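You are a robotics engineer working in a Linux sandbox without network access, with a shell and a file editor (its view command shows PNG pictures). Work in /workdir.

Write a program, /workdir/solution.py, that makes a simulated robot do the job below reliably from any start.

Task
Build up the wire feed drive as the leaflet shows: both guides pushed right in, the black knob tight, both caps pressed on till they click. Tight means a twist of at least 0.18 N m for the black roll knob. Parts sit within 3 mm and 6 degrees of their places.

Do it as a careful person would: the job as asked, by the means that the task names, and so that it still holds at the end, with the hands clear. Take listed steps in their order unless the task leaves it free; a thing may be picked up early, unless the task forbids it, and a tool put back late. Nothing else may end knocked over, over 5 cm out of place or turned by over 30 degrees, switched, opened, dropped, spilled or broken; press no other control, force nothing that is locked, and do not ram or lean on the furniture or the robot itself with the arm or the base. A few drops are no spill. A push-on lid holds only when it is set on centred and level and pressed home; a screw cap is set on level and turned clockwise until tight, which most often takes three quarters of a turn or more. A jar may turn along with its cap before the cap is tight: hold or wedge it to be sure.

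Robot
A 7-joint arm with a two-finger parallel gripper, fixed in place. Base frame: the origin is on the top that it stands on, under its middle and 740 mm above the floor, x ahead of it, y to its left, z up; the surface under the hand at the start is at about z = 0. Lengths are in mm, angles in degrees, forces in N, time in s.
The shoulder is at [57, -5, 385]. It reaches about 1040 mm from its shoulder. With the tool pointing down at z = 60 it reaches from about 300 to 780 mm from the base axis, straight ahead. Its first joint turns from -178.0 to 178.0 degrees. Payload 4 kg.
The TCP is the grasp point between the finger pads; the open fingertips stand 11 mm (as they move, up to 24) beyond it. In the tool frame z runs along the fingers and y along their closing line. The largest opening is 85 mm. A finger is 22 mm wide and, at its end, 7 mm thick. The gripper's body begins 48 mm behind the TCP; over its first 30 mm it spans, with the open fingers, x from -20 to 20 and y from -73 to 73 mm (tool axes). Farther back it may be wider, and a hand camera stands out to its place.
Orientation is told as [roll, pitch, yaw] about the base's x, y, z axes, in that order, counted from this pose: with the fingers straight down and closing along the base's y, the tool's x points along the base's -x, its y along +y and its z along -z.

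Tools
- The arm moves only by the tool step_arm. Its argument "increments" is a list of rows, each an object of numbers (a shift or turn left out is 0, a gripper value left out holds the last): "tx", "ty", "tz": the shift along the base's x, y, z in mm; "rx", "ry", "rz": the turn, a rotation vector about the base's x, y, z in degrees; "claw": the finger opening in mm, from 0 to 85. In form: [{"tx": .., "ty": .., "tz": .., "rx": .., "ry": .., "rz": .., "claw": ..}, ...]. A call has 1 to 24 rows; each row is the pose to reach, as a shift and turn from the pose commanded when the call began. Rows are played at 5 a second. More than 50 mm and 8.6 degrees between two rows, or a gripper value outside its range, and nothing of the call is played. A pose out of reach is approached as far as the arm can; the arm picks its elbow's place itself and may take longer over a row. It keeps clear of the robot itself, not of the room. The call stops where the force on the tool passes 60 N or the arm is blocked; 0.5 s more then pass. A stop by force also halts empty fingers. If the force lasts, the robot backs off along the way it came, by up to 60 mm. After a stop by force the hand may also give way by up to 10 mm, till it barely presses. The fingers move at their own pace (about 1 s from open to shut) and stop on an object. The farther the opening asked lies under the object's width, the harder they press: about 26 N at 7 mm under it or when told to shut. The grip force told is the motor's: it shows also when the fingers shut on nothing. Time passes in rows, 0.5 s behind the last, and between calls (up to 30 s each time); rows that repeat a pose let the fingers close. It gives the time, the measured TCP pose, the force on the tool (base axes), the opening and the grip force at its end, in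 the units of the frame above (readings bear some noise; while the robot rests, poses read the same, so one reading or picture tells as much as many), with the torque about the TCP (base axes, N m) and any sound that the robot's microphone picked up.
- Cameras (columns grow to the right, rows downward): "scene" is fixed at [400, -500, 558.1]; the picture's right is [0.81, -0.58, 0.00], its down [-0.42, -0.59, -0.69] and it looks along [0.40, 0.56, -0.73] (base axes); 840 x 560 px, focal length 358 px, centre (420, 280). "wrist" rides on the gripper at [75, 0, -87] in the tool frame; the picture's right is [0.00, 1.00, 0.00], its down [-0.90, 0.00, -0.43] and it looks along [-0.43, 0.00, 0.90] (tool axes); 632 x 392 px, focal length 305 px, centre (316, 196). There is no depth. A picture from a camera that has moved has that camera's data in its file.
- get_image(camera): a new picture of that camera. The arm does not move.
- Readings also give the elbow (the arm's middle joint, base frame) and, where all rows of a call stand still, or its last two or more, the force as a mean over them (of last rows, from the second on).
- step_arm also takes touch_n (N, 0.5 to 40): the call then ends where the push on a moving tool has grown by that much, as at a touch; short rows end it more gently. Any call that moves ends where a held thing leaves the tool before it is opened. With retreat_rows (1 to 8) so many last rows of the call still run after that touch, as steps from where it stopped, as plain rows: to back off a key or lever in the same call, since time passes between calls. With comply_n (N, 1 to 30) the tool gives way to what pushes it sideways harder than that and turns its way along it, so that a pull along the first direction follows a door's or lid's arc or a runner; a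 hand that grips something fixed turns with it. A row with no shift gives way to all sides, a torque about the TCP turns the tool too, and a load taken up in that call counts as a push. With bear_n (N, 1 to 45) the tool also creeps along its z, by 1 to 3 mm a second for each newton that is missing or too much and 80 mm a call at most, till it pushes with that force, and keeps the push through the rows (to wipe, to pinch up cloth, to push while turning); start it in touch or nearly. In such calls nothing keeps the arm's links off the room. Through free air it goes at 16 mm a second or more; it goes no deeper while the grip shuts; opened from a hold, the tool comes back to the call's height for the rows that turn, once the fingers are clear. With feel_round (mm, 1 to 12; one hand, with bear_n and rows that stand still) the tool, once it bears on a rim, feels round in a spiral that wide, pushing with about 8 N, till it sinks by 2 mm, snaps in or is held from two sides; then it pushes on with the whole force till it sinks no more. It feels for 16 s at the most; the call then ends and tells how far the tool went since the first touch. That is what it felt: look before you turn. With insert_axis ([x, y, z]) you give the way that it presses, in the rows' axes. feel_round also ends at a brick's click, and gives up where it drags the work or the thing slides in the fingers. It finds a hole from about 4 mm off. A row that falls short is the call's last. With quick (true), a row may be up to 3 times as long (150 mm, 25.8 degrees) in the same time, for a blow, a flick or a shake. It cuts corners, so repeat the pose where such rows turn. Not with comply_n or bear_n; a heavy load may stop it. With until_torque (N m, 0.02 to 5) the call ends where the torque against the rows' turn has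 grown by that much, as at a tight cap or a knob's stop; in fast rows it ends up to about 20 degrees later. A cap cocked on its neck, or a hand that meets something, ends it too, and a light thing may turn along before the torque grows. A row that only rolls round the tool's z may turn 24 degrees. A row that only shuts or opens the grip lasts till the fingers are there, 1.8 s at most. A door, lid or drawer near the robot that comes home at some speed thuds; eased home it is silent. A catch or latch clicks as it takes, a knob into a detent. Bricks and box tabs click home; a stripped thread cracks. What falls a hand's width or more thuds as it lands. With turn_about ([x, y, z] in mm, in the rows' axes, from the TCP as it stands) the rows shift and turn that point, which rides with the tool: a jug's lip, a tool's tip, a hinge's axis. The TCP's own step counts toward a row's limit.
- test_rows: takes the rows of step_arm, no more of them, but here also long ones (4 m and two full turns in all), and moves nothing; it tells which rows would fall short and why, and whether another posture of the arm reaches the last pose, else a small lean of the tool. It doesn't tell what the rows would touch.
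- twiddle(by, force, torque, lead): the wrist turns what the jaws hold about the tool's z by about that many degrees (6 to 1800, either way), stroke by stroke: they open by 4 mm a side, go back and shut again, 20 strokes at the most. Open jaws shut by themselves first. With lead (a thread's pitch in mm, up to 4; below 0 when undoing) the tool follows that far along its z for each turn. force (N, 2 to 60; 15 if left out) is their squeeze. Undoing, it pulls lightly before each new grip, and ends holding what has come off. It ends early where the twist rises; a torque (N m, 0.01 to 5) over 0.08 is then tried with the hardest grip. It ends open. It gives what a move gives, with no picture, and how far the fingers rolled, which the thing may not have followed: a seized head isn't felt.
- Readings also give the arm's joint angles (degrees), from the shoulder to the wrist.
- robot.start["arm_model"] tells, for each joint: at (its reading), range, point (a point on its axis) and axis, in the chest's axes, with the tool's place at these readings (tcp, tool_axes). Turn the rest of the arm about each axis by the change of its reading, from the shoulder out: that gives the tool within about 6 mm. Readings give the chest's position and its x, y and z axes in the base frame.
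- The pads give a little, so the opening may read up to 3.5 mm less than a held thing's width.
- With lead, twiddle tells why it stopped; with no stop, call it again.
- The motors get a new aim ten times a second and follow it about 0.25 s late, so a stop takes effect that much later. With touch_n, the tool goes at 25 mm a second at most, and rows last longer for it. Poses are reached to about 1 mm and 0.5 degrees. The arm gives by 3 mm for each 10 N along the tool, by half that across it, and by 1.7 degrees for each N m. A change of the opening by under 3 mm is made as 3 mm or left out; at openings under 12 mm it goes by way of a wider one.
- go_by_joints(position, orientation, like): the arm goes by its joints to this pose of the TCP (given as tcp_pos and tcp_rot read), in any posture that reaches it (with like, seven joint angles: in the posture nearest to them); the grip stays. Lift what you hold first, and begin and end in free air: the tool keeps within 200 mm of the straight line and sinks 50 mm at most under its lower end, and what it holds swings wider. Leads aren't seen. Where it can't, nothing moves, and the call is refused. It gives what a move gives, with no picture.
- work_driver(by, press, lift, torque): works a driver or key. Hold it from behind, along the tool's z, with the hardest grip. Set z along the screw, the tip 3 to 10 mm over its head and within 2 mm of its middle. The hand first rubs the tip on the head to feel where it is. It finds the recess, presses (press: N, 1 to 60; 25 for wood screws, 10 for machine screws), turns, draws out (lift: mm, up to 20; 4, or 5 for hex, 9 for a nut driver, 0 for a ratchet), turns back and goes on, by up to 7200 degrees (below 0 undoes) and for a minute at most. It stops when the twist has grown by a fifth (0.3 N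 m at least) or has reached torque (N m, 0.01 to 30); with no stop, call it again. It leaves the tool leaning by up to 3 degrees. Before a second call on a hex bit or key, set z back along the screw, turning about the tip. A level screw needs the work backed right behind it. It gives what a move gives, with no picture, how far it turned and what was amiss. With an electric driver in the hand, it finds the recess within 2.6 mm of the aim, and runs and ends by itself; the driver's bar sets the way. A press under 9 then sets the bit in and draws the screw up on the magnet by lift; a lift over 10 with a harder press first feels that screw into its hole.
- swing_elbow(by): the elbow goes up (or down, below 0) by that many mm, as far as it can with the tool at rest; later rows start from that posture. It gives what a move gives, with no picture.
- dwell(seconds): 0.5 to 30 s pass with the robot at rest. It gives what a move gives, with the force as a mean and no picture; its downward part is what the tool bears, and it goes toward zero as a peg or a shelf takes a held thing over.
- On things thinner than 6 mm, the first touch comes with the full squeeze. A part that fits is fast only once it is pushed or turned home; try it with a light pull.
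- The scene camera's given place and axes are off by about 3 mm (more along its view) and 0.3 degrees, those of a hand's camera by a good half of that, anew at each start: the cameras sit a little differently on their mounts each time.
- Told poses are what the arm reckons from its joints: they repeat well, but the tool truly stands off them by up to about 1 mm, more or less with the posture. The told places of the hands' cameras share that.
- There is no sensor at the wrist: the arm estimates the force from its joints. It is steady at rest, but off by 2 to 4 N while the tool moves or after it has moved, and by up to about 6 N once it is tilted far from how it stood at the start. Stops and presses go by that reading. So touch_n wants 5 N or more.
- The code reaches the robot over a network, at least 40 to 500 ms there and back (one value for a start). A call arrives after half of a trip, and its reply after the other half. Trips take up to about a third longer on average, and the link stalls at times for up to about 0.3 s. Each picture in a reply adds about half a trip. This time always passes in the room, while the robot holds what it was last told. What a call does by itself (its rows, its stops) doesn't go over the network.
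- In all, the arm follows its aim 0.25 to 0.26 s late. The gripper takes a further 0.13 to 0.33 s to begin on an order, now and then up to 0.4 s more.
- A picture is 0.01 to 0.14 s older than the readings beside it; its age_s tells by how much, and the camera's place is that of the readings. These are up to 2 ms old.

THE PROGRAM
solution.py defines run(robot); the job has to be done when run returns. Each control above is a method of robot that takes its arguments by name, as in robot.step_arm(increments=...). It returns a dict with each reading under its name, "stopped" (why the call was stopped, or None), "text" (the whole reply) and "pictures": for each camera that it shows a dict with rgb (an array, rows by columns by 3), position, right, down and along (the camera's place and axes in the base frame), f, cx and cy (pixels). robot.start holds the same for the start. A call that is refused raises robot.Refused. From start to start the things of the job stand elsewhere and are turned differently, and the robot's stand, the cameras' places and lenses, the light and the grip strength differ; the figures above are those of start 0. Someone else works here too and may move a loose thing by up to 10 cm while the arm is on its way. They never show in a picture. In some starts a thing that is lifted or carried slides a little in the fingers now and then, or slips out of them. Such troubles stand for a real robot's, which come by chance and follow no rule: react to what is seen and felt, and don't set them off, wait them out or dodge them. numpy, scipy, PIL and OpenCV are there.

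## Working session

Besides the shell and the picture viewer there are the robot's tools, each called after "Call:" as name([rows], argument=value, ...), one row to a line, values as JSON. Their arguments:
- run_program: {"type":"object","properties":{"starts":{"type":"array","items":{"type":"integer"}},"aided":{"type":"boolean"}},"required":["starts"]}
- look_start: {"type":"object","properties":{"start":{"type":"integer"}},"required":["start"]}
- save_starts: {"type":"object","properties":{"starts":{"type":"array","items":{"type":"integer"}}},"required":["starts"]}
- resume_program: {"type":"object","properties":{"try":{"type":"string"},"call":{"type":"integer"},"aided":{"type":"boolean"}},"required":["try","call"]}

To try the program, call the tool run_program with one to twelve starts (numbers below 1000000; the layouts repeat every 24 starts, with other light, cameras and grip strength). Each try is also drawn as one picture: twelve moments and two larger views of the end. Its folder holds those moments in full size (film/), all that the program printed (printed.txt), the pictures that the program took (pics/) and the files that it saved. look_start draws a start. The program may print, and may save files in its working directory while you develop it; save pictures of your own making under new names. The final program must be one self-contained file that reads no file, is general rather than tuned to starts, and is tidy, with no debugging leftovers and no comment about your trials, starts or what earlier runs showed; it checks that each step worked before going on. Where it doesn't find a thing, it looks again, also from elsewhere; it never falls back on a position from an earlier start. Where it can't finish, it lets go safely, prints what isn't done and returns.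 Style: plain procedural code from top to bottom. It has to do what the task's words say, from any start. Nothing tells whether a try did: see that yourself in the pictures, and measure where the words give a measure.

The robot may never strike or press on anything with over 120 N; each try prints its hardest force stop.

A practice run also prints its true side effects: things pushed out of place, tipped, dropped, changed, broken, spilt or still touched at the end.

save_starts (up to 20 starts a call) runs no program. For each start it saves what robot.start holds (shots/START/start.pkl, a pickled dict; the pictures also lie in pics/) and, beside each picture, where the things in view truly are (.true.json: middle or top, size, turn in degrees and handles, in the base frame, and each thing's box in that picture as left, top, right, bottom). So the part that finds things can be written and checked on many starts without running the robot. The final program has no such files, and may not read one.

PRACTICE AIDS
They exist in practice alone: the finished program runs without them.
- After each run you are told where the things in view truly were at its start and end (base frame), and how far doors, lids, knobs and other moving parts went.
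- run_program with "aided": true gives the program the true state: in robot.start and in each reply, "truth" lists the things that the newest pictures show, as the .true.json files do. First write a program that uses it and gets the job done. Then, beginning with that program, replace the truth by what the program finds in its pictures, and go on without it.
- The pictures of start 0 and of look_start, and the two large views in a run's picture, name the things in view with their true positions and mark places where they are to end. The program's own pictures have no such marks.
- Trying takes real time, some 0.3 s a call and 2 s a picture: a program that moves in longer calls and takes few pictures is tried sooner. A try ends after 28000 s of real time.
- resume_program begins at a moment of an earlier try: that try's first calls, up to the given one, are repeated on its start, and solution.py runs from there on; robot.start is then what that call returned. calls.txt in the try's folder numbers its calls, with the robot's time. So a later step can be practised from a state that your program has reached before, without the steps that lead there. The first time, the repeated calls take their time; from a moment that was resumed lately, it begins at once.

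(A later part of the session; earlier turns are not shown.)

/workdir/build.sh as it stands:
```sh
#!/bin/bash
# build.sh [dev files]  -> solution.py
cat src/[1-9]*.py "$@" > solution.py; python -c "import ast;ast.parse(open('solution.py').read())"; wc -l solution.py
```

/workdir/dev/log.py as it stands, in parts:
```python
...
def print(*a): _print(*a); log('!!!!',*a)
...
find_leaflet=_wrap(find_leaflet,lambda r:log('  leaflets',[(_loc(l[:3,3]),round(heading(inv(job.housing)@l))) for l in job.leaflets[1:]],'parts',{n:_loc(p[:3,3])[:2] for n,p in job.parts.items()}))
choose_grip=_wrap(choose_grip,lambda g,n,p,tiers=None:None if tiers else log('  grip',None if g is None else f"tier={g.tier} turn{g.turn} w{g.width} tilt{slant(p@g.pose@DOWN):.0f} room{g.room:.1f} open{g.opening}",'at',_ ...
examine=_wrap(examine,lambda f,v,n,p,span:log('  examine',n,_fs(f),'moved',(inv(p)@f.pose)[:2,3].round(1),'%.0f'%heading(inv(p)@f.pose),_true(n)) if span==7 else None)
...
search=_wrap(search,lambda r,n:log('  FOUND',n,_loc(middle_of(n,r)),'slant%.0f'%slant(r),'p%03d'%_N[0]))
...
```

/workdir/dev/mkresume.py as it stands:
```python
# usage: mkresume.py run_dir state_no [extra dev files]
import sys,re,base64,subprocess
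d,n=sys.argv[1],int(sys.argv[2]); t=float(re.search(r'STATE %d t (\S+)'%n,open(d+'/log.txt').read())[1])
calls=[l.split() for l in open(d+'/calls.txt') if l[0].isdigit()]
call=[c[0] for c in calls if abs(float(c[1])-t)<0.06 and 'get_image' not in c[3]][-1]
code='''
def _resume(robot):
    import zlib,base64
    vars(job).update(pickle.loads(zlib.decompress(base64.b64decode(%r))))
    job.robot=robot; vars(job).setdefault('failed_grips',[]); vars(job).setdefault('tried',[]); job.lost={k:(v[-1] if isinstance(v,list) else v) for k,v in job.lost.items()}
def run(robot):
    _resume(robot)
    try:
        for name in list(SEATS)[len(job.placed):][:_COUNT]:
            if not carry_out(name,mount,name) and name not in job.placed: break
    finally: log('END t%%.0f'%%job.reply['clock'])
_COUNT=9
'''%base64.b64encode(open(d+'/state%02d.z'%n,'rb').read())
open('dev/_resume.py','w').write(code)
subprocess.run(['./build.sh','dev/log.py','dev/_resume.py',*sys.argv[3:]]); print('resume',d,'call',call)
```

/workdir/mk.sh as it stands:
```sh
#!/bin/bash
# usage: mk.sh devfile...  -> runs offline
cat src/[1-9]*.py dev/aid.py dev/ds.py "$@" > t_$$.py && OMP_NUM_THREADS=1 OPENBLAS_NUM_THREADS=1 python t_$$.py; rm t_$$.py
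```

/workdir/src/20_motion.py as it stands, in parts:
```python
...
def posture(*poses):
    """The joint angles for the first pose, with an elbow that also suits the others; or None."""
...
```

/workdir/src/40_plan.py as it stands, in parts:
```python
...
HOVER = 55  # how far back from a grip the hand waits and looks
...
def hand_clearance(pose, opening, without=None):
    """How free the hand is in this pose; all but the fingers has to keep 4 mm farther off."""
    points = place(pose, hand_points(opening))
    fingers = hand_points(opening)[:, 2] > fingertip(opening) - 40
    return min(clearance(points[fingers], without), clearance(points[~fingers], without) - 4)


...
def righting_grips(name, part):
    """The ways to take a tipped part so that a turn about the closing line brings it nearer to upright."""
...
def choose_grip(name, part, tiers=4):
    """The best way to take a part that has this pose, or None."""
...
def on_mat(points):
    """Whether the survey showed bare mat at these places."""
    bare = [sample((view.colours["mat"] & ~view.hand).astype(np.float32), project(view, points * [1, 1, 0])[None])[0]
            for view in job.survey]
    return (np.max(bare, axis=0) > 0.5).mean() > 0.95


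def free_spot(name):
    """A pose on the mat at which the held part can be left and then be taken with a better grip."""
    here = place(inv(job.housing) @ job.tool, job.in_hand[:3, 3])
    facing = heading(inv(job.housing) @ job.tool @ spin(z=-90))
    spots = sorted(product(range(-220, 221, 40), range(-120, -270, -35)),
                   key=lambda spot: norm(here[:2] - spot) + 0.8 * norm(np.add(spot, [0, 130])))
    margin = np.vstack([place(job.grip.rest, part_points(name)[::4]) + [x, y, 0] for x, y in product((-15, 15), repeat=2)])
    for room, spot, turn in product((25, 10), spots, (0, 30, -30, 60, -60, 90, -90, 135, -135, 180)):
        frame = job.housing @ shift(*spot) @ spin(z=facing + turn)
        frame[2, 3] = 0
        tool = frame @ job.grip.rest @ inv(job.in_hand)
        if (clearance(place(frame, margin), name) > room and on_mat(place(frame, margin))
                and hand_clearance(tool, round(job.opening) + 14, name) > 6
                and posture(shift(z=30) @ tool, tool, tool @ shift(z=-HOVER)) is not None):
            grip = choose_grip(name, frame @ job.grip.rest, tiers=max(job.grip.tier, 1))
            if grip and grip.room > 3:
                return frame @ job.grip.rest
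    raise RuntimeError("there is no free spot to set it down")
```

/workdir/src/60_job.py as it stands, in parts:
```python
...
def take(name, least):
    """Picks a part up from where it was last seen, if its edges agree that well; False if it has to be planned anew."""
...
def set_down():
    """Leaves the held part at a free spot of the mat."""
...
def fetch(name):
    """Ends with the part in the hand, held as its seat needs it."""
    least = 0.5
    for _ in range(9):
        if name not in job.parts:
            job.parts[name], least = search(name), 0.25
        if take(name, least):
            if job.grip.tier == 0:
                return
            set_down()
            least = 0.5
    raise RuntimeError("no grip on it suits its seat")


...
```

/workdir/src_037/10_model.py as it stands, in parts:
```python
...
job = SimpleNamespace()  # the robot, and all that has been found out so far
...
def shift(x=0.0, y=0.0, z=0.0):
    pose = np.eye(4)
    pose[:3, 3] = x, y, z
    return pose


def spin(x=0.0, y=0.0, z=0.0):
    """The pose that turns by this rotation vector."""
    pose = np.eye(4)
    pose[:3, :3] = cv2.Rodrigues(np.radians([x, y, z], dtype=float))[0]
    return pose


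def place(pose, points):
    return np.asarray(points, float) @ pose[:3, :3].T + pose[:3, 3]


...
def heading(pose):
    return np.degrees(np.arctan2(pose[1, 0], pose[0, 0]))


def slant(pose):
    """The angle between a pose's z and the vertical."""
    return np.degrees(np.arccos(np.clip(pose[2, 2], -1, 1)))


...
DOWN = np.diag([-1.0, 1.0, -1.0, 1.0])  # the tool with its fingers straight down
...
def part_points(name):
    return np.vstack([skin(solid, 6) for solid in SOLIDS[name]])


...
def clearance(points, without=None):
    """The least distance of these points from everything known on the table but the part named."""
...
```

```bash
cd /workdir; cat > dev/t33.py <<'E'
import zlib,collections
vars(job).update(pickle.loads(zlib.decompress(open('runs/040_start68/state03.z','rb').read())))
name=job.held; print(name,job.grip.tier,slant(job.grip.rest),job.reply['joint angles'],job.housing[:3,3].round(),heading(job.housing))
facing = heading(inv(job.housing) @ job.tool @ spin(z=-90)); C=collections.Counter()
margin = np.vstack([place(job.grip.rest, part_points(name)[::4]) + [x, y, 0] for x, y in product((-15, 15), repeat=2)])
for spot, turn in product(product(range(-220, 221, 40), range(-120, -270, -35)), (0, 30, -30, 60, -60, 90, -90, 135, -135, 180)):
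    frame = job.housing @ shift(*spot) @ spin(z=facing + turn); frame[2, 3] = 0
    tool = frame @ job.grip.rest @ inv(job.in_hand)
    if clearance(place(frame, margin), name) <= 10: C['room']+=1; continue
    if not on_mat(place(frame, margin)): C['mat']+=1; continue
    if hand_clearance(tool, round(job.opening) + 14, name) <= 6: C['hand']+=1; continue
    if posture(shift(z=30) @ tool, tool, tool @ shift(z=-HOVER)) is None: C['posture']+=1; continue
    g=choose_grip(name, frame @ job.grip.rest, tiers=2); C['grip' if g is None else 'room%d'%min(g.room//3,2)]+=1
    if g is None and C['grip']%8==1:
        P=frame @ job.grip.rest
        print(spot,turn,[(x.tier,round(slant(P@x.pose@DOWN)),posture(P@x.pose@shift(z=-HOVER),P@x.pose) is not None,round(hand_clearance(P@x.pose,32,name))) for x in righting_grips(name,P)], 'tool back',place(tool,[0,0,-310]).round(), 'frame',frame[:2,3].round())
print(C)
E
./mk.sh dev/t33.py
```

```text
tensioner 2 90.0 [75.2, 54.6, 0.0, 112.7, -147.5, 23.7, -11.7] [295. 370.   0.] -89.84327547011347
(-220, -120) 90 [(1, 55, False, 44), (2, 55, True, 101)] tool back [-91. 554. 204.] frame [174. 589.]
(-180, -190) -135 [(1, 55, False, 164), (2, 55, True, 17)] tool back [316. 386. 204.] frame [104. 549.]
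(-140, -260) -135 [(1, 55, False, 213), (2, 55, True, 36)] tool back [246. 346. 204.] frame [ 34. 509.]
(-60, -260) -135 [(1, 55, False, 187), (2, 55, True, 40)] tool back [246. 266. 204.] frame [ 35. 429.]
(60, -190) -30 [(1, 55, False, -56), (2, 55, True, 33)] tool back [207. 556. 204.] frame [105. 309.]
Counter({'room': 232, 'mat': 196, 'posture': 78, 'hand': 58, 'grip': 36})
```

```bash
cd /workdir; python - <<'E'
def sub(f,a,b):
    s=open(f).read(); assert s.count(a)==1,(f,a,s.count(a)); open(f,'w').write(s.replace(a,b))
sub('src/40_plan.py','''    """A pose on the mat at which the held part can be left and then be taken with a better grip."""''','''    """A pose on the mat at which the held part can be left and then be taken again, if possible with a better grip."""''')
sub('src/40_plan.py','''    for room, spot, turn in product((25, 10), spots, (0, 30, -30, 60, -60, 90, -90, 135, -135, 180)):
''','''    demands = (25, max(job.grip.tier, 1)), (10, max(job.grip.tier, 1)), (10, job.grip.tier + 2)
    for (room, tiers), spot, turn in product(demands, spots, (0, 30, -30, 60, -60, 90, -90, 135, -135, 180)):
''')
sub('src/40_plan.py','''frame @ job.grip.rest, tiers=max(job.grip.tier, 1))''','''frame @ job.grip.rest, tiers)''')
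sub('src/60_job.py','''    least = 0.5
    for _ in range(9):
        if name not in job.parts:
            job.parts[name], least = search(name), 0.25
        if take(name, least):
            if job.grip.tier == 0:
                return
            set_down()
            least = 0.5
''','''    least = usual = 0.35 if name == "tensioner" else 0.5  # its bright steel mirrors the mat and shows few edges
    for _ in range(10):
        if name not in job.parts:
            job.parts[name], least = search(name), 0.25
        if take(name, least):
            if job.grip.tier == 0:
                return
            set_down()
            least = usual
''')
E
sed -i 's/lambda g,n,p,tiers=None:None if tiers else/lambda g,n,p,tiers=None:None if tiers is not None else/' dev/log.py
python - <<'E'
s=open('/workdir/dev/mkresume.py').read()
print(s.count('len(job.placed)'))
E
python dev/mkresume.py runs/040_start68 3; head -3 runs/040_start68/calls.txt; tail -3 runs/040_start68/calls.txt
```

```text
1
1631 solution.py
resume runs/040_start68 call 439
1 1.0 s step_arm
2 2.0 s step_arm
3 4.3 s go_by_joints
439 1135.1 s step_arm
440 1161.5 s step_arm
441 1188.1 s step_arm
```

Call:
resume_program(try="040_start68", call=439, aided=true)

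```text
start 68: the program ran to its end; ended at 1212 s after 25 calls; force stops 0; side effects: none; picture: runs/041_start68/film.png
truly, at the start (base frame, mm): square-bored drive roll middle [210.0, 410.0, 6.0], turned -91.0 degrees; pressure arm middle [138.0, 512.0, 20.0], turned -93.0 degrees; pressure roller middle [376.0, 347.0, 6.0], turned 83.0 degrees; blue inlet guide middle [305.0, 163.0, 18.0], turned -180.0 degrees; brass outlet guide middle [245.0, 167.0, 18.0], turned 0.0 degrees; orange-knobbed tensioner middle [283.0, 556.0, 10.0], turned 125.0 degrees; black roll knob middle [39.0, 430.0, 12.0], turned 59.0 degrees; red pivot cap middle [87.0, 351.0, 8.0], turned 45.0 degrees; yellow axle cap middle [149.0, 273.0, 8.0], turned -53.0 degrees; feed drive leaflet middle [514.0, 337.0, 133.0], turned -90.0 degrees
truly, at the end (base frame, mm): square-bored drive roll middle [274.0, 370.0, 78.0], turned 90.0 degrees; pressure arm middle [319.0, 362.0, 82.0], turned -90.0 degrees; pressure roller middle [310.0, 370.0, 78.0], turned -141.0 degrees; blue inlet guide middle [295.0, 416.0, 78.0], turned -122.0 degrees; brass outlet guide middle [295.0, 324.0, 78.0], turned 0.0 degrees; orange-knobbed tensioner middle [316.0, 298.0, 94.0], turned -90.0 degrees; black roll knob middle [275.0, 370.0, 96.0], turned 83.0 degrees; red pivot cap middle [327.0, 425.0, 95.0], turned 30.0 degrees; yellow axle cap middle [310.0, 370.0, 93.0], turned 22.0 degrees; feed drive leaflet middle [514.0, 337.0, 133.0], turned -90.0 degrees; red tray middle [250.0, -20.0, 12.0], turned -90.0 degrees; cream swirl ring middle [155.0, -60.0, 8.0], turned -90.0 degrees
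tensioner: it slipped out of the fingers
```

```bash
cd /workdir; grep -v "move {" runs/041_start68/log.txt | cut -c1-230; ./build.sh dev/log.py
```

```text
STATE 1 t 1135.1
MOUNT tensioner t1135 cpu0
!!!! tensioner: it slipped out of the fingers
STATE 2 t 1154.1
MOUNT tensioner t1154 cpu0
STRAIGHTEN_ARM t1154 cpu0
SEARCH tensioner t1154 cpu0
  look p001 t1167.3 H[-190.9, -180.1, 157.9] F[0.4, 0.7, 0.3] w85.0  
  DROPPED tensioner from [-191.0, -150.0, 99.8] TRUE [-191.9, -139.2, 9.8] tool[-26.6, -1.4, 151.3] yaw-134 tilt0
  sightings tensioner 1 [([-230.1, -102.0, 0.0], 0, 'seen1.00 edges0.67 col0.83 ap1.00'), ([-222.4, -94.6, 10.0], 90, 'seen1.00 edges0.55 col0.80 ap1.00')] TRUE [-191.9, -139.2, 9.8] tool[-26.6, -1.4, 151.3] yaw-134 tilt0
  look p002 t1169.2 H[-155.4, -203.7, 109.0] F[1.0, 2.0, 1.6] w85.0  
  look p003 t1177.7 H[-178.4, -167.2, 110.1] F[-1.7, -0.4, -0.4] w85.0  
  sightings tensioner 2 [([-230.1, -102.0, -0.2], 0, 'seen1.00 edges0.63 col0.86 ap1.00'), ([-222.1, -94.7, 9.8], 90, 'seen1.00 edges0.39 col0.81 ap0.98')] TRUE [-191.9, -139.2, 9.8] tool[21.5, 33.4, 97.2] yaw-134 tilt0
  FOUND tensioner [-155.6, -173.6, 9.8] slant0 p003
TAKE tensioner 0.2 t1178 cpu2
  grip tier=0 turn0 w6 tilt0 room56.1 open20 at [-230.1, -102.0, -0.2] slant0
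  look p004 t1183.9 H[-208.2, -123.0, 83.7] F[0.0, 0.1, 2.5] w19.9  
  examine tensioner seen1.00 edges0.53 col0.74 ap1.00 moved [-0.2  0. ] -0 TRUE [-191.9, -139.2, 9.8] tool[-23.2, -0.4, 73.9] yaw-134 tilt0
PUT_ON_PIN tensioner t1191 cpu3
    swing [79, 44, 0, 134, 8, 2, 93] t1199.2 H[72.1, -177.6, 64.4] F[1.3, -2.0, -0.4] w5.9  
    swing [77, 28, -2, 132, 3, 20, 98] t1200.9 H[72.2, -177.5, 151.5] F[1.3, -0.9, 0.2] w5.9  
    swing [53, 33, 2, 119, -3, 28, 131] t1203.3 H[72.1, -2.2, 151.7] F[-1.6, 1.2, -0.9] w5.9  
  look p005 t1203.3 H[72.1, -2.2, 151.7] F[-1.6, 1.2, -0.9] w5.9  
  INHAND tensioner seen0.63 edges0.66 col0.92 ap0.07 [ 0.25 -0.18  0.  ] [-0. -0.  0.] TRUE [72.6, 22.0, 132.8] tool[-24.2, -0.4, 18.9] yaw-0 tilt0
  bearings 2 seen1.00 edges0.86 col1.00 ap0.93 [ 0.54 -0.46 -0.38] turn 0.00
  bearings 7 seen0.72 edges0.48 col0.71 ap0.47 [0. 0. 0.] turn -0.08
  look p006 t1212.1 H[72.3, -2.9, 166.6] F[-0.1, 0.8, -0.1] w10.9  
  bearings 2 seen1.00 edges0.88 col1.00 ap0.89 [-0.43  0.07  0.04] turn 0.00
  bearings 7 seen0.83 edges0.48 col0.79 ap0.39 [-0. -0.  0.] turn 0.30
  SIGHTED tensioner seen0.92 edges0.67 col0.92 ap0.04 proud -0.1 yaw -0.4 TRUE [71.5, 21.4, 94.2] tool[-24.3, 1.1, 72.4] yaw-0 tilt0
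END t1212
1619 solution.py
```

```bash
cd /workdir; cat > dev/t33.py <<'E'
import zlib
vars(job).update(pickle.loads(zlib.decompress(open('runs/040_start68/state03.z','rb').read())))
name=job.held; t=time.time(); P=free_spot(name); print(place(inv(job.housing),P[:3,3]).round(),slant(P),'%.0fs'%(time.time()-t))
for _ in range(3):
    g=choose_grip(name,P); print(g.tier,g.room,slant(P@g.pose@DOWN))
    if g.tier==0: break
    job.grip=g; job.in_hand=inv(g.pose); job.tool=P@g.pose; job.opening=g.width; t=time.time(); P=free_spot(name); print(place(inv(job.housing),P[:3,3]).round(),slant(P),'%.0fs'%(time.time()-t))
E
./mk.sh dev/t33.py
```

```text
[-220. -155.   10.] 90.0 26s
2 61.66737716632824 0.0
[-220. -155.   10.] 90.0 1s
1 19.59555610796234 55.00000000000001
[-220. -155.   -0.] 0.0 0s
0 69.66744001216055 0.0
```

Call:
run_program(starts=[79,80,81,82,83,84,85,86,87,88,89,90])

```text
start 79: the program ran to its end; ended at 768 s after 326 calls; force stops 0; side effects: none; picture: runs/042_start79/film.png
truly, at the start (base frame, mm): square-bored drive roll middle [785.0, 280.0, 6.0], turned 7.0 degrees; pressure arm middle [684.0, 437.0, 20.0], turned -121.0 degrees; pressure roller middle [439.0, 169.0, 6.0], turned -120.0 degrees; blue inlet guide middle [437.0, 6.0, 18.0], turned 135.0 degrees; brass outlet guide middle [397.0, 51.0, 18.0], turned -45.0 degrees; orange-knobbed tensioner middle [550.0, 319.0, 10.0], turned -158.0 degrees; black roll knob middle [542.0, 228.0, 12.0], turned 81.0 degrees; red pivot cap middle [449.0, 231.0, 8.0], turned 124.0 degrees; yellow axle cap middle [349.0, 174.0, 8.0], turned 58.0 degrees
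truly, at the end (base frame, mm): square-bored drive roll middle [562.0, 174.0, 78.0], turned -135.0 degrees; pressure arm middle [588.0, 136.0, 82.0], turned -135.0 degrees; pressure roller middle [588.0, 148.0, 78.0], turned -119.0 degrees; blue inlet guide middle [609.0, 192.0, 78.0], turned -143.0 degrees; brass outlet guide middle [544.0, 126.0, 78.0], turned -45.0 degrees; orange-knobbed tensioner middle [540.0, 93.0, 94.0], turned -135.0 degrees; black roll knob middle [562.0, 173.0, 96.0], turned 155.0 degrees; red pivot cap middle [638.0, 175.0, 95.0], turned 123.0 degrees; yellow axle cap middle [588.0, 148.0, 93.0], turned 44.0 degrees; feed drive leaflet middle [653.0, -28.0, 133.0], turned -127.0 degrees; red tray middle [269.0, -85.0, 12.0], turned -135.0 degrees; light switch rocker middle [874.0, -25.0, 453.0], turned to 7.0 degrees (shut -7.0, open 7.0); cream swirl ring middle [173.0, -46.0, 8.0], turned -135.0 degrees
truly, parts that move: light switch rocker turns from -7 (shut) to 7 (open) degrees: 7 at the start, 7 to 7 on the way, 7 at the end
The wire feed drive is built up.

start 80: the program ran to its end; ended at 835 s after 303 calls; force stops 0; side effects: none; picture: runs/042_start80/film.png
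truly, at the start (base frame, mm): square-bored drive roll middle [187.0, 606.0, 6.0], turned 92.0 degrees; pressure arm middle [59.0, 402.0, 20.0], turned 9.0 degrees; pressure roller middle [350.0, 287.0, 6.0], turned -144.0 degrees; blue inlet guide middle [305.0, 213.0, 18.0], turned -180.0 degrees; brass outlet guide middle [245.0, 217.0, 18.0], turned 0.0 degrees; orange-knobbed tensioner middle [304.0, 599.0, 10.0], turned 51.0 degrees; black roll knob middle [144.0, 473.0, 12.0], turned -63.0 degrees; red pivot cap middle [360.0, 396.0, 8.0], turned -150.0 degrees; yellow axle cap middle [136.0, 291.0, 8.0], turned -122.0 degrees
truly, at the end (base frame, mm): square-bored drive roll middle [274.0, 420.0, 78.0], turned -90.0 degrees; pressure arm middle [319.0, 412.0, 82.0], turned -90.0 degrees; pressure roller middle [311.0, 420.0, 78.0], turned -114.0 degrees; blue inlet guide middle [295.0, 466.0, 78.0], turned -86.0 degrees; brass outlet guide middle [295.0, 374.0, 78.0], turned 0.0 degrees; orange-knobbed tensioner middle [317.0, 348.0, 94.0], turned -90.0 degrees; black roll knob middle [274.0, 420.0, 96.0], turned -18.0 degrees; red pivot cap middle [327.0, 475.0, 95.0], turned -179.0 degrees; yellow axle cap middle [310.0, 420.0, 93.0], turned -62.0 degrees; feed drive leaflet middle [501.0, 405.0, 133.0], turned -89.0 degrees; red tray middle [250.0, 30.0, 12.0], turned -90.0 degrees; cream swirl ring middle [155.0, -10.0, 8.0], turned -90.0 degrees
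The wire feed drive is built up.

start 81: the program ran to its end; ended at 1022 s after 374 calls; force stops 0; side effects: none; picture: runs/042_start81/film.png
truly, at the start (base frame, mm): square-bored drive roll middle [209.0, 338.0, 6.0], turned 164.0 degrees; pressure arm middle [274.0, 590.0, 20.0], turned -89.0 degrees; pressure roller middle [407.0, 321.0, 6.0], turned -60.0 degrees; blue inlet guide middle [355.0, 263.0, 18.0], turned -180.0 degrees; brass outlet guide middle [295.0, 267.0, 18.0], turned 0.0 degrees; orange-knobbed tensioner middle [390.0, 725.0, 10.0], turned 130.0 degrees; black roll knob middle [146.0, 467.0, 12.0], turned -55.0 degrees; red pivot cap middle [253.0, 461.0, 8.0], turned -49.0 degrees; yellow axle cap middle [248.0, 396.0, 8.0], turned 144.0 degrees; red tray middle [300.0, 80.0, 12.0], turned -90.0 degrees; cream swirl ring middle [205.0, 40.0, 8.0], turned -90.0 degrees; torch leaflet middle [544.0, -70.0, 133.0], turned -90.0 degrees; feed drive leaflet middle [566.0, 466.0, 133.0], turned -91.0 degrees; copper torch nozzle middle [205.0, -25.0, 13.0], turned -90.0 degrees; brass retaining cap middle [205.0, -100.0, 19.0], turned 90.0 degrees
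truly, at the end (base frame, mm): square-bored drive roll middle [324.0, 470.0, 78.0], turned 90.0 degrees; pressure arm middle [369.0, 462.0, 82.0], turned -90.0 degrees; pressure roller middle [360.0, 470.0, 78.0], turned -45.0 degrees; blue inlet guide middle [345.0, 516.0, 78.0], turned -87.0 degrees; brass outlet guide middle [345.0, 424.0, 78.0], turned -180.0 degrees; orange-knobbed tensioner middle [366.0, 398.0, 94.0], turned -90.0 degrees; black roll knob middle [324.0, 470.0, 96.0], turned -112.0 degrees; red pivot cap middle [377.0, 525.0, 95.0], turned -33.0 degrees; yellow axle cap middle [360.0, 470.0, 93.0], turned 114.0 degrees; feed drive leaflet middle [566.0, 466.0, 133.0], turned -91.0 degrees; red tray middle [300.0, 80.0, 12.0], turned -90.0 degrees; cream swirl ring middle [205.0, 40.0, 8.0], turned -90.0 degrees
pressure arm: it slipped out of the fingers
tensioner: it slipped out of the fingers
The wire feed drive is built up.

start 82: the program ran to its end; ended at 759 s after 315 calls; force stops 0; side effects: none; picture: runs/042_start82/film.png
truly, at the start (base frame, mm): square-bored drive roll middle [288.0, 705.0, 6.0], turned 62.0 degrees; pressure arm middle [183.0, 647.0, 20.0], turned -92.0 degrees; pressure roller middle [96.0, 299.0, 6.0], turned -68.0 degrees; blue inlet guide middle [305.0, 313.0, 18.0], turned -180.0 degrees; brass outlet guide middle [245.0, 317.0, 18.0], turned 0.0 degrees; orange-knobbed tensioner middle [378.0, 846.0, 10.0], turned -81.0 degrees; black roll knob middle [150.0, 517.0, 12.0], turned 15.0 degrees; red pivot cap middle [54.0, 517.0, 8.0], turned -1.0 degrees; yellow axle cap middle [82.0, 433.0, 8.0], turned -175.0 degrees; feed drive leaflet middle [524.0, 520.0, 133.0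], turned -90.0 degrees; red tray middle [250.0, 130.0, 12.0], turned -90.0 degrees; torch leaflet middle [494.0, -20.0, 133.0], turned -90.0 degrees
truly, at the end (base frame, mm): square-bored drive roll middle [274.0, 520.0, 78.0], turned 180.0 degrees; pressure arm middle [319.0, 512.0, 82.0], turned -90.0 degrees; pressure roller middle [310.0, 521.0, 78.0], turned -22.0 degrees; blue inlet guide middle [295.0, 566.0, 78.0], turned -95.0 degrees; brass outlet guide middle [295.0, 474.0, 78.0], turned 180.0 degrees; orange-knobbed tensioner middle [317.0, 448.0, 94.0], turned -90.0 degrees; black roll knob middle [275.0, 520.0, 96.0], turned -91.0 degrees; red pivot cap middle [327.0, 575.0, 95.0], turned -16.0 degrees; yellow axle cap middle [310.0, 520.0, 93.0], turned 169.0 degrees; feed drive leaflet middle [524.0, 520.0, 133.0], turned -90.0 degrees; red tray middle [250.0, 130.0, 12.0], turned -90.0 degrees
The wire feed drive is built up.

start 83: the program ran to its end; ended at 802 s after 305 calls; force stops 0; side effects: none; picture: runs/042_start83/film.png
truly, at the start (base frame, mm): square-bored drive roll middle [169.0, 672.0, 6.0], turned -5.0 degrees; pressure arm middle [214.0, 408.0, 20.0], turned -168.0 degrees; pressure roller middle [343.0, 564.0, 6.0], turned 143.0 degrees; blue inlet guide middle [355.0, 163.0, 18.0], turned -180.0 degrees; brass outlet guide middle [295.0, 167.0, 18.0], turned 0.0 degrees; orange-knobbed tensioner middle [65.0, 503.0, 10.0], turned 175.0 degrees; black roll knob middle [124.0, 314.0, 12.0], turned 104.0 degrees; red pivot cap middle [224.0, 261.0, 8.0], turned -29.0 degrees; yellow axle cap middle [193.0, 302.0, 8.0], turned -166.0 degrees
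truly, at the end (base frame, mm): square-bored drive roll middle [324.0, 370.0, 78.0], turned -180.0 degrees; pressure arm middle [369.0, 362.0, 82.0], turned -90.0 degrees; pressure roller middle [360.0, 370.0, 78.0], turned 143.0 degrees; blue inlet guide middle [345.0, 416.0, 78.0], turned -176.0 degrees; brass outlet guide middle [345.0, 324.0, 78.0], turned 175.0 degrees; orange-knobbed tensioner middle [366.0, 298.0, 94.0], turned -90.0 degrees; black roll knob middle [324.0, 370.0, 96.0], turned 134.0 degrees; red pivot cap middle [377.0, 425.0, 95.0], turned -29.0 degrees; yellow axle cap middle [360.0, 370.0, 93.0], turned 179.0 degrees; feed drive leaflet middle [517.0, 356.0, 133.0], turned -99.0 degrees; red tray middle [300.0, -20.0, 12.0], turned -90.0 degrees; cream swirl ring middle [205.0, -60.0, 8.0], turned -90.0 degrees
The wire feed drive is built up.

start 84: the program ran to its end; ended at 835 s after 285 calls; force stops 0; side effects: none; picture: runs/042_start84/film.png
truly, at the start (base frame, mm): square-bored drive roll middle [373.0, 623.0, 6.0], turned 33.0 degrees; pressure arm middle [276.0, 517.0, 20.0], turned 0.0 degrees; pressure roller middle [191.0, 372.0, 6.0], turned 59.0 degrees; blue inlet guide middle [355.0, 163.0, 18.0], turned -180.0 degrees; brass outlet guide middle [295.0, 167.0, 18.0], turned 0.0 degrees; orange-knobbed tensioner middle [200.0, 647.0, 10.0], turned 151.0 degrees; black roll knob middle [139.0, 301.0, 12.0], turned 99.0 degrees; red pivot cap middle [243.0, 356.0, 8.0], turned 139.0 degrees; yellow axle cap middle [219.0, 182.0, 8.0], turned 50.0 degrees; feed drive leaflet middle [556.0, 402.0, 133.0], turned -92.0 degrees
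truly, at the end (base frame, mm): square-bored drive roll middle [324.0, 370.0, 78.0], turned 180.0 degrees; pressure arm middle [369.0, 362.0, 82.0], turned -90.0 degrees; pressure roller middle [360.0, 370.0, 78.0], turned 45.0 degrees; blue inlet guide middle [345.0, 416.0, 78.0], turned -94.0 degrees; brass outlet guide middle [345.0, 324.0, 78.0], turned 1.0 degrees; orange-knobbed tensioner middle [367.0, 298.0, 94.0], turned -90.0 degrees; black roll knob middle [324.0, 370.0, 96.0], turned 170.0 degrees; red pivot cap middle [377.0, 425.0, 95.0], turned 140.0 degrees; yellow axle cap middle [360.0, 370.0, 93.0], turned 64.0 degrees; feed drive leaflet middle [556.0, 402.0, 133.0], turned -92.0 degrees; red tray middle [300.0, -20.0, 12.0], turned -90.0 degrees; cream swirl ring middle [205.0, -60.0, 8.0], turned -90.0 degrees
The wire feed drive is built up.

start 85: the program ran to its end; ended at 1088 s after 395 calls; force stops 0; side effects: none; picture: runs/042_start85/film.png
truly, at the start (base frame, mm): square-bored drive roll middle [270.0, 530.0, 6.0], turned -166.0 degrees; pressure arm middle [189.0, 629.0, 20.0], turned 10.0 degrees; pressure roller middle [399.0, 153.0, 6.0], turned -162.0 degrees; blue inlet guide middle [355.0, 213.0, 18.0], turned -180.0 degrees; brass outlet guide middle [295.0, 217.0, 18.0], turned 0.0 degrees; orange-knobbed tensioner middle [375.0, 655.0, 10.0], turned 5.0 degrees; black roll knob middle [204.0, 543.0, 12.0], turned -37.0 degrees; red pivot cap middle [279.0, 413.0, 8.0], turned -123.0 degrees; yellow axle cap middle [254.0, 296.0, 8.0], turned -166.0 degrees; torch leaflet middle [544.0, -120.0, 133.0], turned -90.0 degrees; red tray middle [300.0, 30.0, 12.0], turned -90.0 degrees
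truly, at the end (base frame, mm): square-bored drive roll middle [324.0, 420.0, 78.0], turned 90.0 degrees; pressure arm middle [369.0, 412.0, 82.0], turned -90.0 degrees; pressure roller middle [360.0, 421.0, 78.0], turned 167.0 degrees; blue inlet guide middle [345.0, 466.0, 78.0], turned -98.0 degrees; brass outlet guide middle [345.0, 374.0, 78.0], turned 0.0 degrees; orange-knobbed tensioner middle [366.0, 348.0, 94.0], turned -90.0 degrees; black roll knob middle [324.0, 420.0, 96.0], turned -87.0 degrees; red pivot cap middle [377.0, 475.0, 95.0], turned -76.0 degrees; yellow axle cap middle [360.0, 421.0, 93.0], turned -119.0 degrees; feed drive leaflet middle [537.0, 543.0, 133.0], turned -91.0 degrees; red tray middle [300.0, 30.0, 12.0], turned -90.0 degrees; light switch rocker middle [685.0, 500.0, 453.0], turned to 7.0 degrees (shut -7.0, open 7.0); cream swirl ring middle [205.0, -10.0, 8.0], turned -90.0 degrees
truly, parts that move: light switch rocker turns from -7 (shut) to 7 (open) degrees: 7 at the start, 7 to 7 on the way, 7 at the end
pressure roller: it slipped out of the fingers
yellow cap: it has shifted in the fingers
The wire feed drive is built up.

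start 86: the program ran to its end; ended at 992 s after 321 calls; force stops 0; side effects: none; picture: runs/042_start86/film.png
truly, at the start (base frame, mm): square-bored drive roll middle [537.0, -62.0, 6.0], turned 172.0 degrees; pressure arm middle [634.0, 230.0, 20.0], turned 117.0 degrees; pressure roller middle [479.0, -134.0, 6.0], turned -22.0 degrees; blue inlet guide middle [331.0, -171.0, 18.0], turned 135.0 degrees; brass outlet guide middle [291.0, -126.0, 18.0], turned -45.0 degrees; orange-knobbed tensioner middle [332.0, 160.0, 10.0], turned 97.0 degrees; black roll knob middle [451.0, 94.0, 12.0], turned -1.0 degrees; red pivot cap middle [269.0, 18.0, 8.0], turned 61.0 degrees; yellow axle cap middle [354.0, 39.0, 8.0], turned -55.0 degrees; light switch rocker middle [768.0, -202.0, 453.0], turned to 7.0 degrees (shut -7.0, open 7.0); feed drive leaflet middle [632.0, -180.0, 133.0], turned -135.0 degrees
truly, at the end (base frame, mm): square-bored drive roll middle [455.0, -3.0, 78.0], turned -135.0 degrees; pressure arm middle [482.0, -41.0, 82.0], turned -135.0 degrees; pressure roller middle [481.0, -28.0, 78.0], turned -7.0 degrees; blue inlet guide middle [503.0, 15.0, 78.0], turned -154.0 degrees; brass outlet guide middle [438.0, -50.0, 78.0], turned 135.0 degrees; orange-knobbed tensioner middle [435.0, -84.0, 94.0], turned -135.0 degrees; black roll knob middle [456.0, -3.0, 96.0], turned -174.0 degrees; red pivot cap middle [532.0, -2.0, 95.0], turned -74.0 degrees; yellow axle cap middle [481.0, -28.0, 93.0], turned -69.0 degrees; feed drive leaflet middle [632.0, -180.0, 133.0], turned -135.0 degrees; red tray middle [163.0, -262.0, 12.0], turned -135.0 degrees; light switch rocker middle [768.0, -202.0, 453.0], turned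 to 7.0 degrees (shut -7.0, open 7.0); cream swirl ring middle [67.0, -223.0, 8.0], turned -135.0 degrees
truly, parts that move: light switch rocker turns from -7 (shut) to 7 (open) degrees: 7 at the start, 7 to 7 on the way, 7 at the end
The wire feed drive is built up.

start 87: the program ran to its end; ended at 690 s after 281 calls; force stops 0; side effects: none; picture: runs/042_start87/film.png
truly, at the start (base frame, mm): square-bored drive roll middle [511.0, -430.0, 6.0], turned 94.0 degrees; pressure arm middle [391.0, -112.0, 20.0], turned -20.0 degrees; pressure roller middle [280.0, -394.0, 6.0], turned -140.0 degrees; blue inlet guide middle [213.0, -355.0, 18.0], turned 90.0 degrees; brass outlet guide middle [217.0, -295.0, 18.0], turned -90.0 degrees; orange-knobbed tensioner middle [664.0, -336.0, 10.0], turned 115.0 degrees; black roll knob middle [417.0, -231.0, 12.0], turned -119.0 degrees; red pivot cap middle [332.0, -187.0, 8.0], turned -127.0 degrees; yellow axle cap middle [256.0, -241.0, 8.0], turned -85.0 degrees; feed drive leaflet middle [420.0, -574.0, 133.0], turned 180.0 degrees; light switch rocker middle [500.0, -686.0, 453.0], turned to 7.0 degrees (shut -7.0, open 7.0); red tray middle [30.0, -300.0, 12.0], turned 180.0 degrees
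truly, at the end (base frame, mm): square-bored drive roll middle [420.0, -324.0, 78.0], turned 0.0 degrees; pressure arm middle [412.0, -369.0, 82.0], turned 180.0 degrees; pressure roller middle [420.0, -360.0, 78.0], turned -36.0 degrees; blue inlet guide middle [466.0, -345.0, 78.0], turned 157.0 degrees; brass outlet guide middle [374.0, -345.0, 78.0], turned 90.0 degrees; orange-knobbed tensioner middle [347.0, -366.0, 94.0], turned 180.0 degrees; black roll knob middle [420.0, -325.0, 96.0], turned -90.0 degrees; red pivot cap middle [475.0, -377.0, 95.0], turned -142.0 degrees; yellow axle cap middle [420.0, -360.0, 93.0], turned -85.0 degrees; feed drive leaflet middle [420.0, -574.0, 133.0], turned 180.0 degrees; red tray middle [30.0, -300.0, 12.0], turned 180.0 degrees; light switch rocker middle [500.0, -686.0, 453.0], turned to 7.0 degrees (shut -7.0, open 7.0)
truly, parts that move: light switch rocker turns from -7 (shut) to 7 (open) degrees: 7 at the start, 7 to 7 on the way, 7 at the end
The wire feed drive is built up.

start 88: the program ran to its end; ended at 1006 s after 308 calls; force stops 0; side effects: none; picture: runs/042_start88/film.png
truly, at the start (base frame, mm): square-bored drive roll middle [249.0, 341.0, 6.0], turned 39.0 degrees; pressure arm middle [210.0, 577.0, 20.0], turned 2.0 degrees; pressure roller middle [96.0, 347.0, 6.0], turned -85.0 degrees; blue inlet guide middle [355.0, 213.0, 18.0], turned -180.0 degrees; brass outlet guide middle [295.0, 217.0, 18.0], turned 0.0 degrees; orange-knobbed tensioner middle [383.0, 686.0, 10.0], turned -36.0 degrees; black roll knob middle [269.0, 413.0, 12.0], turned -32.0 degrees; red pivot cap middle [210.0, 259.0, 8.0], turned 167.0 degrees; yellow axle cap middle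 [121.0, 289.0, 8.0], turned -28.0 degrees; light switch rocker middle [685.0, 500.0, 453.0], turned to 7.0 degrees (shut -7.0, open 7.0); feed drive leaflet middle [558.0, 456.0, 133.0], turned -90.0 degrees; red tray middle [300.0, 30.0, 12.0], turned -90.0 degrees
truly, at the end (base frame, mm): square-bored drive roll middle [324.0, 420.0, 78.0], turned 90.0 degrees; pressure arm middle [369.0, 412.0, 82.0], turned -90.0 degrees; pressure roller middle [360.0, 420.0, 78.0], turned -115.0 degrees; blue inlet guide middle [345.0, 466.0, 78.0], turned -110.0 degrees; brass outlet guide middle [345.0, 374.0, 78.0], turned 0.0 degrees; orange-knobbed tensioner middle [366.0, 348.0, 94.0], turned -90.0 degrees; black roll knob middle [324.0, 420.0, 96.0], turned -37.0 degrees; red pivot cap middle [377.0, 475.0, 95.0], turned -179.0 degrees; yellow axle cap middle [360.0, 420.0, 93.0], turned 32.0 degrees; feed drive leaflet middle [558.0, 456.0, 133.0], turned -90.0 degrees; red tray middle [300.0, 30.0, 12.0], turned -90.0 degrees; light switch rocker middle [685.0, 500.0, 453.0], turned to 7.0 degrees (shut -7.0, open 7.0); cream swirl ring middle [205.0, -10.0, 8.0], turned -90.0 degrees
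truly, parts that move: light switch rocker turns from -7 (shut) to 7 (open) degrees: 7 at the start, 7 to 7 on the way, 7 at the end
The wire feed drive is built up.

start 89: the program ran to its end; ended at 829 s after 323 calls; force stops 0; side effects: none; picture: runs/042_start89/film.png
truly, at the start (base frame, mm): square-bored drive roll middle [191.0, 415.0, 6.0], turned -19.0 degrees; pressure arm middle [156.0, 706.0, 20.0], turned -25.0 degrees; pressure roller middle [347.0, 313.0, 6.0], turned -89.0 degrees; blue inlet guide middle [305.0, 263.0, 18.0], turned -180.0 degrees; brass outlet guide middle [245.0, 267.0, 18.0], turned 0.0 degrees; orange-knobbed tensioner middle [15.0, 496.0, 10.0], turned 158.0 degrees; black roll knob middle [173.0, 510.0, 12.0], turned -95.0 degrees; red pivot cap middle [149.0, 251.0, 8.0], turned 116.0 degrees; yellow axle cap middle [184.0, 346.0, 8.0], turned 144.0 degrees
truly, at the end (base frame, mm): square-bored drive roll middle [274.0, 470.0, 78.0], turned -90.0 degrees; pressure arm middle [319.0, 462.0, 82.0], turned -90.0 degrees; pressure roller middle [310.0, 470.0, 78.0], turned -14.0 degrees; blue inlet guide middle [295.0, 516.0, 78.0], turned -99.0 degrees; brass outlet guide middle [295.0, 424.0, 78.0], turned 0.0 degrees; orange-knobbed tensioner middle [316.0, 398.0, 94.0], turned -90.0 degrees; black roll knob middle [274.0, 470.0, 96.0], turned -53.0 degrees; red pivot cap middle [327.0, 525.0, 95.0], turned 176.0 degrees; yellow axle cap middle [310.0, 470.0, 93.0], turned 144.0 degrees; feed drive leaflet middle [503.0, 433.0, 133.0], turned -93.0 degrees; red tray middle [250.0, 80.0, 12.0], turned -90.0 degrees
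pressure roller: it slipped out of the fingers
The wire feed drive is built up.

start 90: the program ran to its end; ended at 1337 s after 495 calls; force stops 0; side effects: none; picture: runs/042_start90/film.png
truly, at the start (base frame, mm): square-bored drive roll middle [76.0, 497.0, 6.0], turned -76.0 degrees; pressure arm middle [119.0, 672.0, 20.0], turned 0.0 degrees; pressure roller middle [208.0, 531.0, 6.0], turned 102.0 degrees; blue inlet guide middle [305.0, 213.0, 18.0], turned -180.0 degrees; brass outlet guide middle [245.0, 217.0, 18.0], turned 0.0 degrees; orange-knobbed tensioner middle [177.0, 373.0, 10.0], turned -49.0 degrees; black roll knob middle [60.0, 553.0, 12.0], turned 172.0 degrees; red pivot cap middle [76.0, 374.0, 8.0], turned -133.0 degrees; yellow axle cap middle [182.0, 230.0, 8.0], turned 141.0 degrees
truly, at the end (base frame, mm): square-bored drive roll middle [274.0, 420.0, 78.0], turned 90.0 degrees; pressure arm middle [319.0, 412.0, 82.0], turned -90.0 degrees; pressure roller middle [310.0, 420.0, 78.0], turned 103.0 degrees; blue inlet guide middle [295.0, 466.0, 78.0], turned -93.0 degrees; brass outlet guide middle [295.0, 374.0, 78.0], turned 178.0 degrees; orange-knobbed tensioner middle [177.0, 373.0, 10.0], turned -49.0 degrees; black roll knob middle [274.0, 420.0, 96.0], turned -162.0 degrees; red pivot cap middle [327.0, 475.0, 95.0], turned -149.0 degrees; yellow axle cap middle [95.0, 198.0, 8.0], turned 135.0 degrees; red tray middle [250.0, 30.0, 12.0], turned -90.0 degrees; torch leaflet middle [494.0, -120.0, 133.0], turned -90.0 degrees; feed drive leaflet middle [462.0, 496.0, 133.0], turned -82.0 degrees; cream swirl ring middle [155.0, -10.0, 8.0], turned -90.0 degrees; copper torch nozzle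 middle [155.0, -75.0, 13.0], turned -90.0 degrees
yellow cap: it is nowhere to be seen
yellow cap: it is nowhere to be seen
yellow cap: it is nowhere to be seen
yellow cap: it is nowhere to be seen
yellow cap: it is nowhere to be seen
yellow cap: it is nowhere to be seen
Not done: yellow cap, tensioner.
```

```bash
cd /workdir; wc -l src/*.py; ls runs/042_start90 | head -30; ls runs/042_start90 | wc -l; tail -40 runs/042_start90/log.txt | cut -c1-220
```

```text
  187 src/10_model.py
  207 src/20_motion.py
  322 src/30_vision.py
  215 src/40_plan.py
  235 src/50_find.py
  357 src/60_job.py
 1523 total
calls.txt
film
film.png
log.txt
p001.pkl
p002.pkl
p003.pkl
p004.pkl
p005.pkl
p006.pkl
p007.pkl
p008.pkl
p009.pkl
p010.pkl
p011.pkl
p012.pkl
p013.pkl
p014.pkl
p015.pkl
p016.pkl
p017.pkl
p018.pkl
p019.pkl
p020.pkl
p021.pkl
p022.pkl
p023.pkl
p024.pkl
p025.pkl
p026.pkl
164
!!!! yellow cap: it is nowhere to be seen
STATE 13 t 1221.4
MOUNT yellow cap t1221 cpu58
STRAIGHTEN_ARM t1221 cpu58
SEARCH yellow cap t1221 cpu58
  look p127 t1237.4 H[191.1, -82.8, 158.5] F[0.2, 1.0, -0.4] w84.8  
  sightings yellow cap 1 [] 
  look p128 t1238.8 H[190.9, -82.8, 198.5] F[0.1, 0.5, -1.1] w84.8  
  sightings yellow cap 1 [] 
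  look p129 t1240.8 H[205.0, 10.1, 101.7] F[0.0, 1.7, -0.8] w84.8  
  look p130 t1246.2 H[198.4, 16.3, 99.5] F[-1.0, 1.2, -1.2] w84.8  
  look p131 t1260.7 H[4.5, -31.5, 160.5] F[-1.4, 1.2, -1.8] w84.8  
  look p132 t1264.0 H[-39.4, -6.0, 153.8] F[-1.8, 0.5, 1.3] w84.8  
  look p133 t1266.7 H[-130.4, 9.7, 218.3] F[-1.1, 0.4, -0.4] w84.8  
  sightings yellow cap 1 [] 
  look p134 t1270.0 H[130.1, 9.5, 218.6] F[-0.3, 1.0, -0.8] w84.8  
  sightings yellow cap 1 [] 
  look p135 t1273.1 H[130.0, -160.1, 218.4] F[-1.2, 1.3, -1.0] w84.8  
  sightings yellow cap 1 [] 
  look p136 t1276.9 H[-170.1, -160.5, 218.3] F[-1.8, 0.1, -1.2] w84.8  
  sightings yellow cap 1 [] 
  look p137 t1279.0 H[-170.1, -310.7, 218.7] F[-0.5, 0.6, -1.4] w84.8  
  sightings yellow cap 1 [] 
  look p138 t1293.8 H[129.9, -249.5, 218.3] F[-0.8, 0.8, -0.5] w84.8  
  sightings yellow cap 1 [] 
  look p139 t1296.7 H[270.4, -9.7, 217.9] F[-1.3, 0.9, -1.2] w84.8  
  sightings yellow cap 1 [] 
  look p140 t1313.0 H[-0.6, -189.8, 217.9] F[-0.2, 0.3, -0.7] w84.8  
  sightings yellow cap 1 [] 
  look p141 t1321.2 H[-279.8, -200.3, 217.9] F[0.6, 1.3, -2.1] w84.8  
  sightings yellow cap 1 [] 
  look p142 t1323.9 H[-269.3, 50.0, 218.0] F[-0.3, 1.4, -2.6] w84.8  
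  sightings yellow cap 1 [] 
  look p143 t1331.9 H[-0.1, 39.7, 218.8] F[-0.9, 1.3, -0.4] w84.8  
  sightings yellow cap 1 [] 
  look p144 t1334.7 H[240.0, 79.6, 217.9] F[-1.2, 1.2, -1.2] w84.8  
  sightings yellow cap 1 [] 
!!!! yellow cap: it is nowhere to be seen
!!!! Not done: yellow cap, tensioner.
END t1337 cpu63
```

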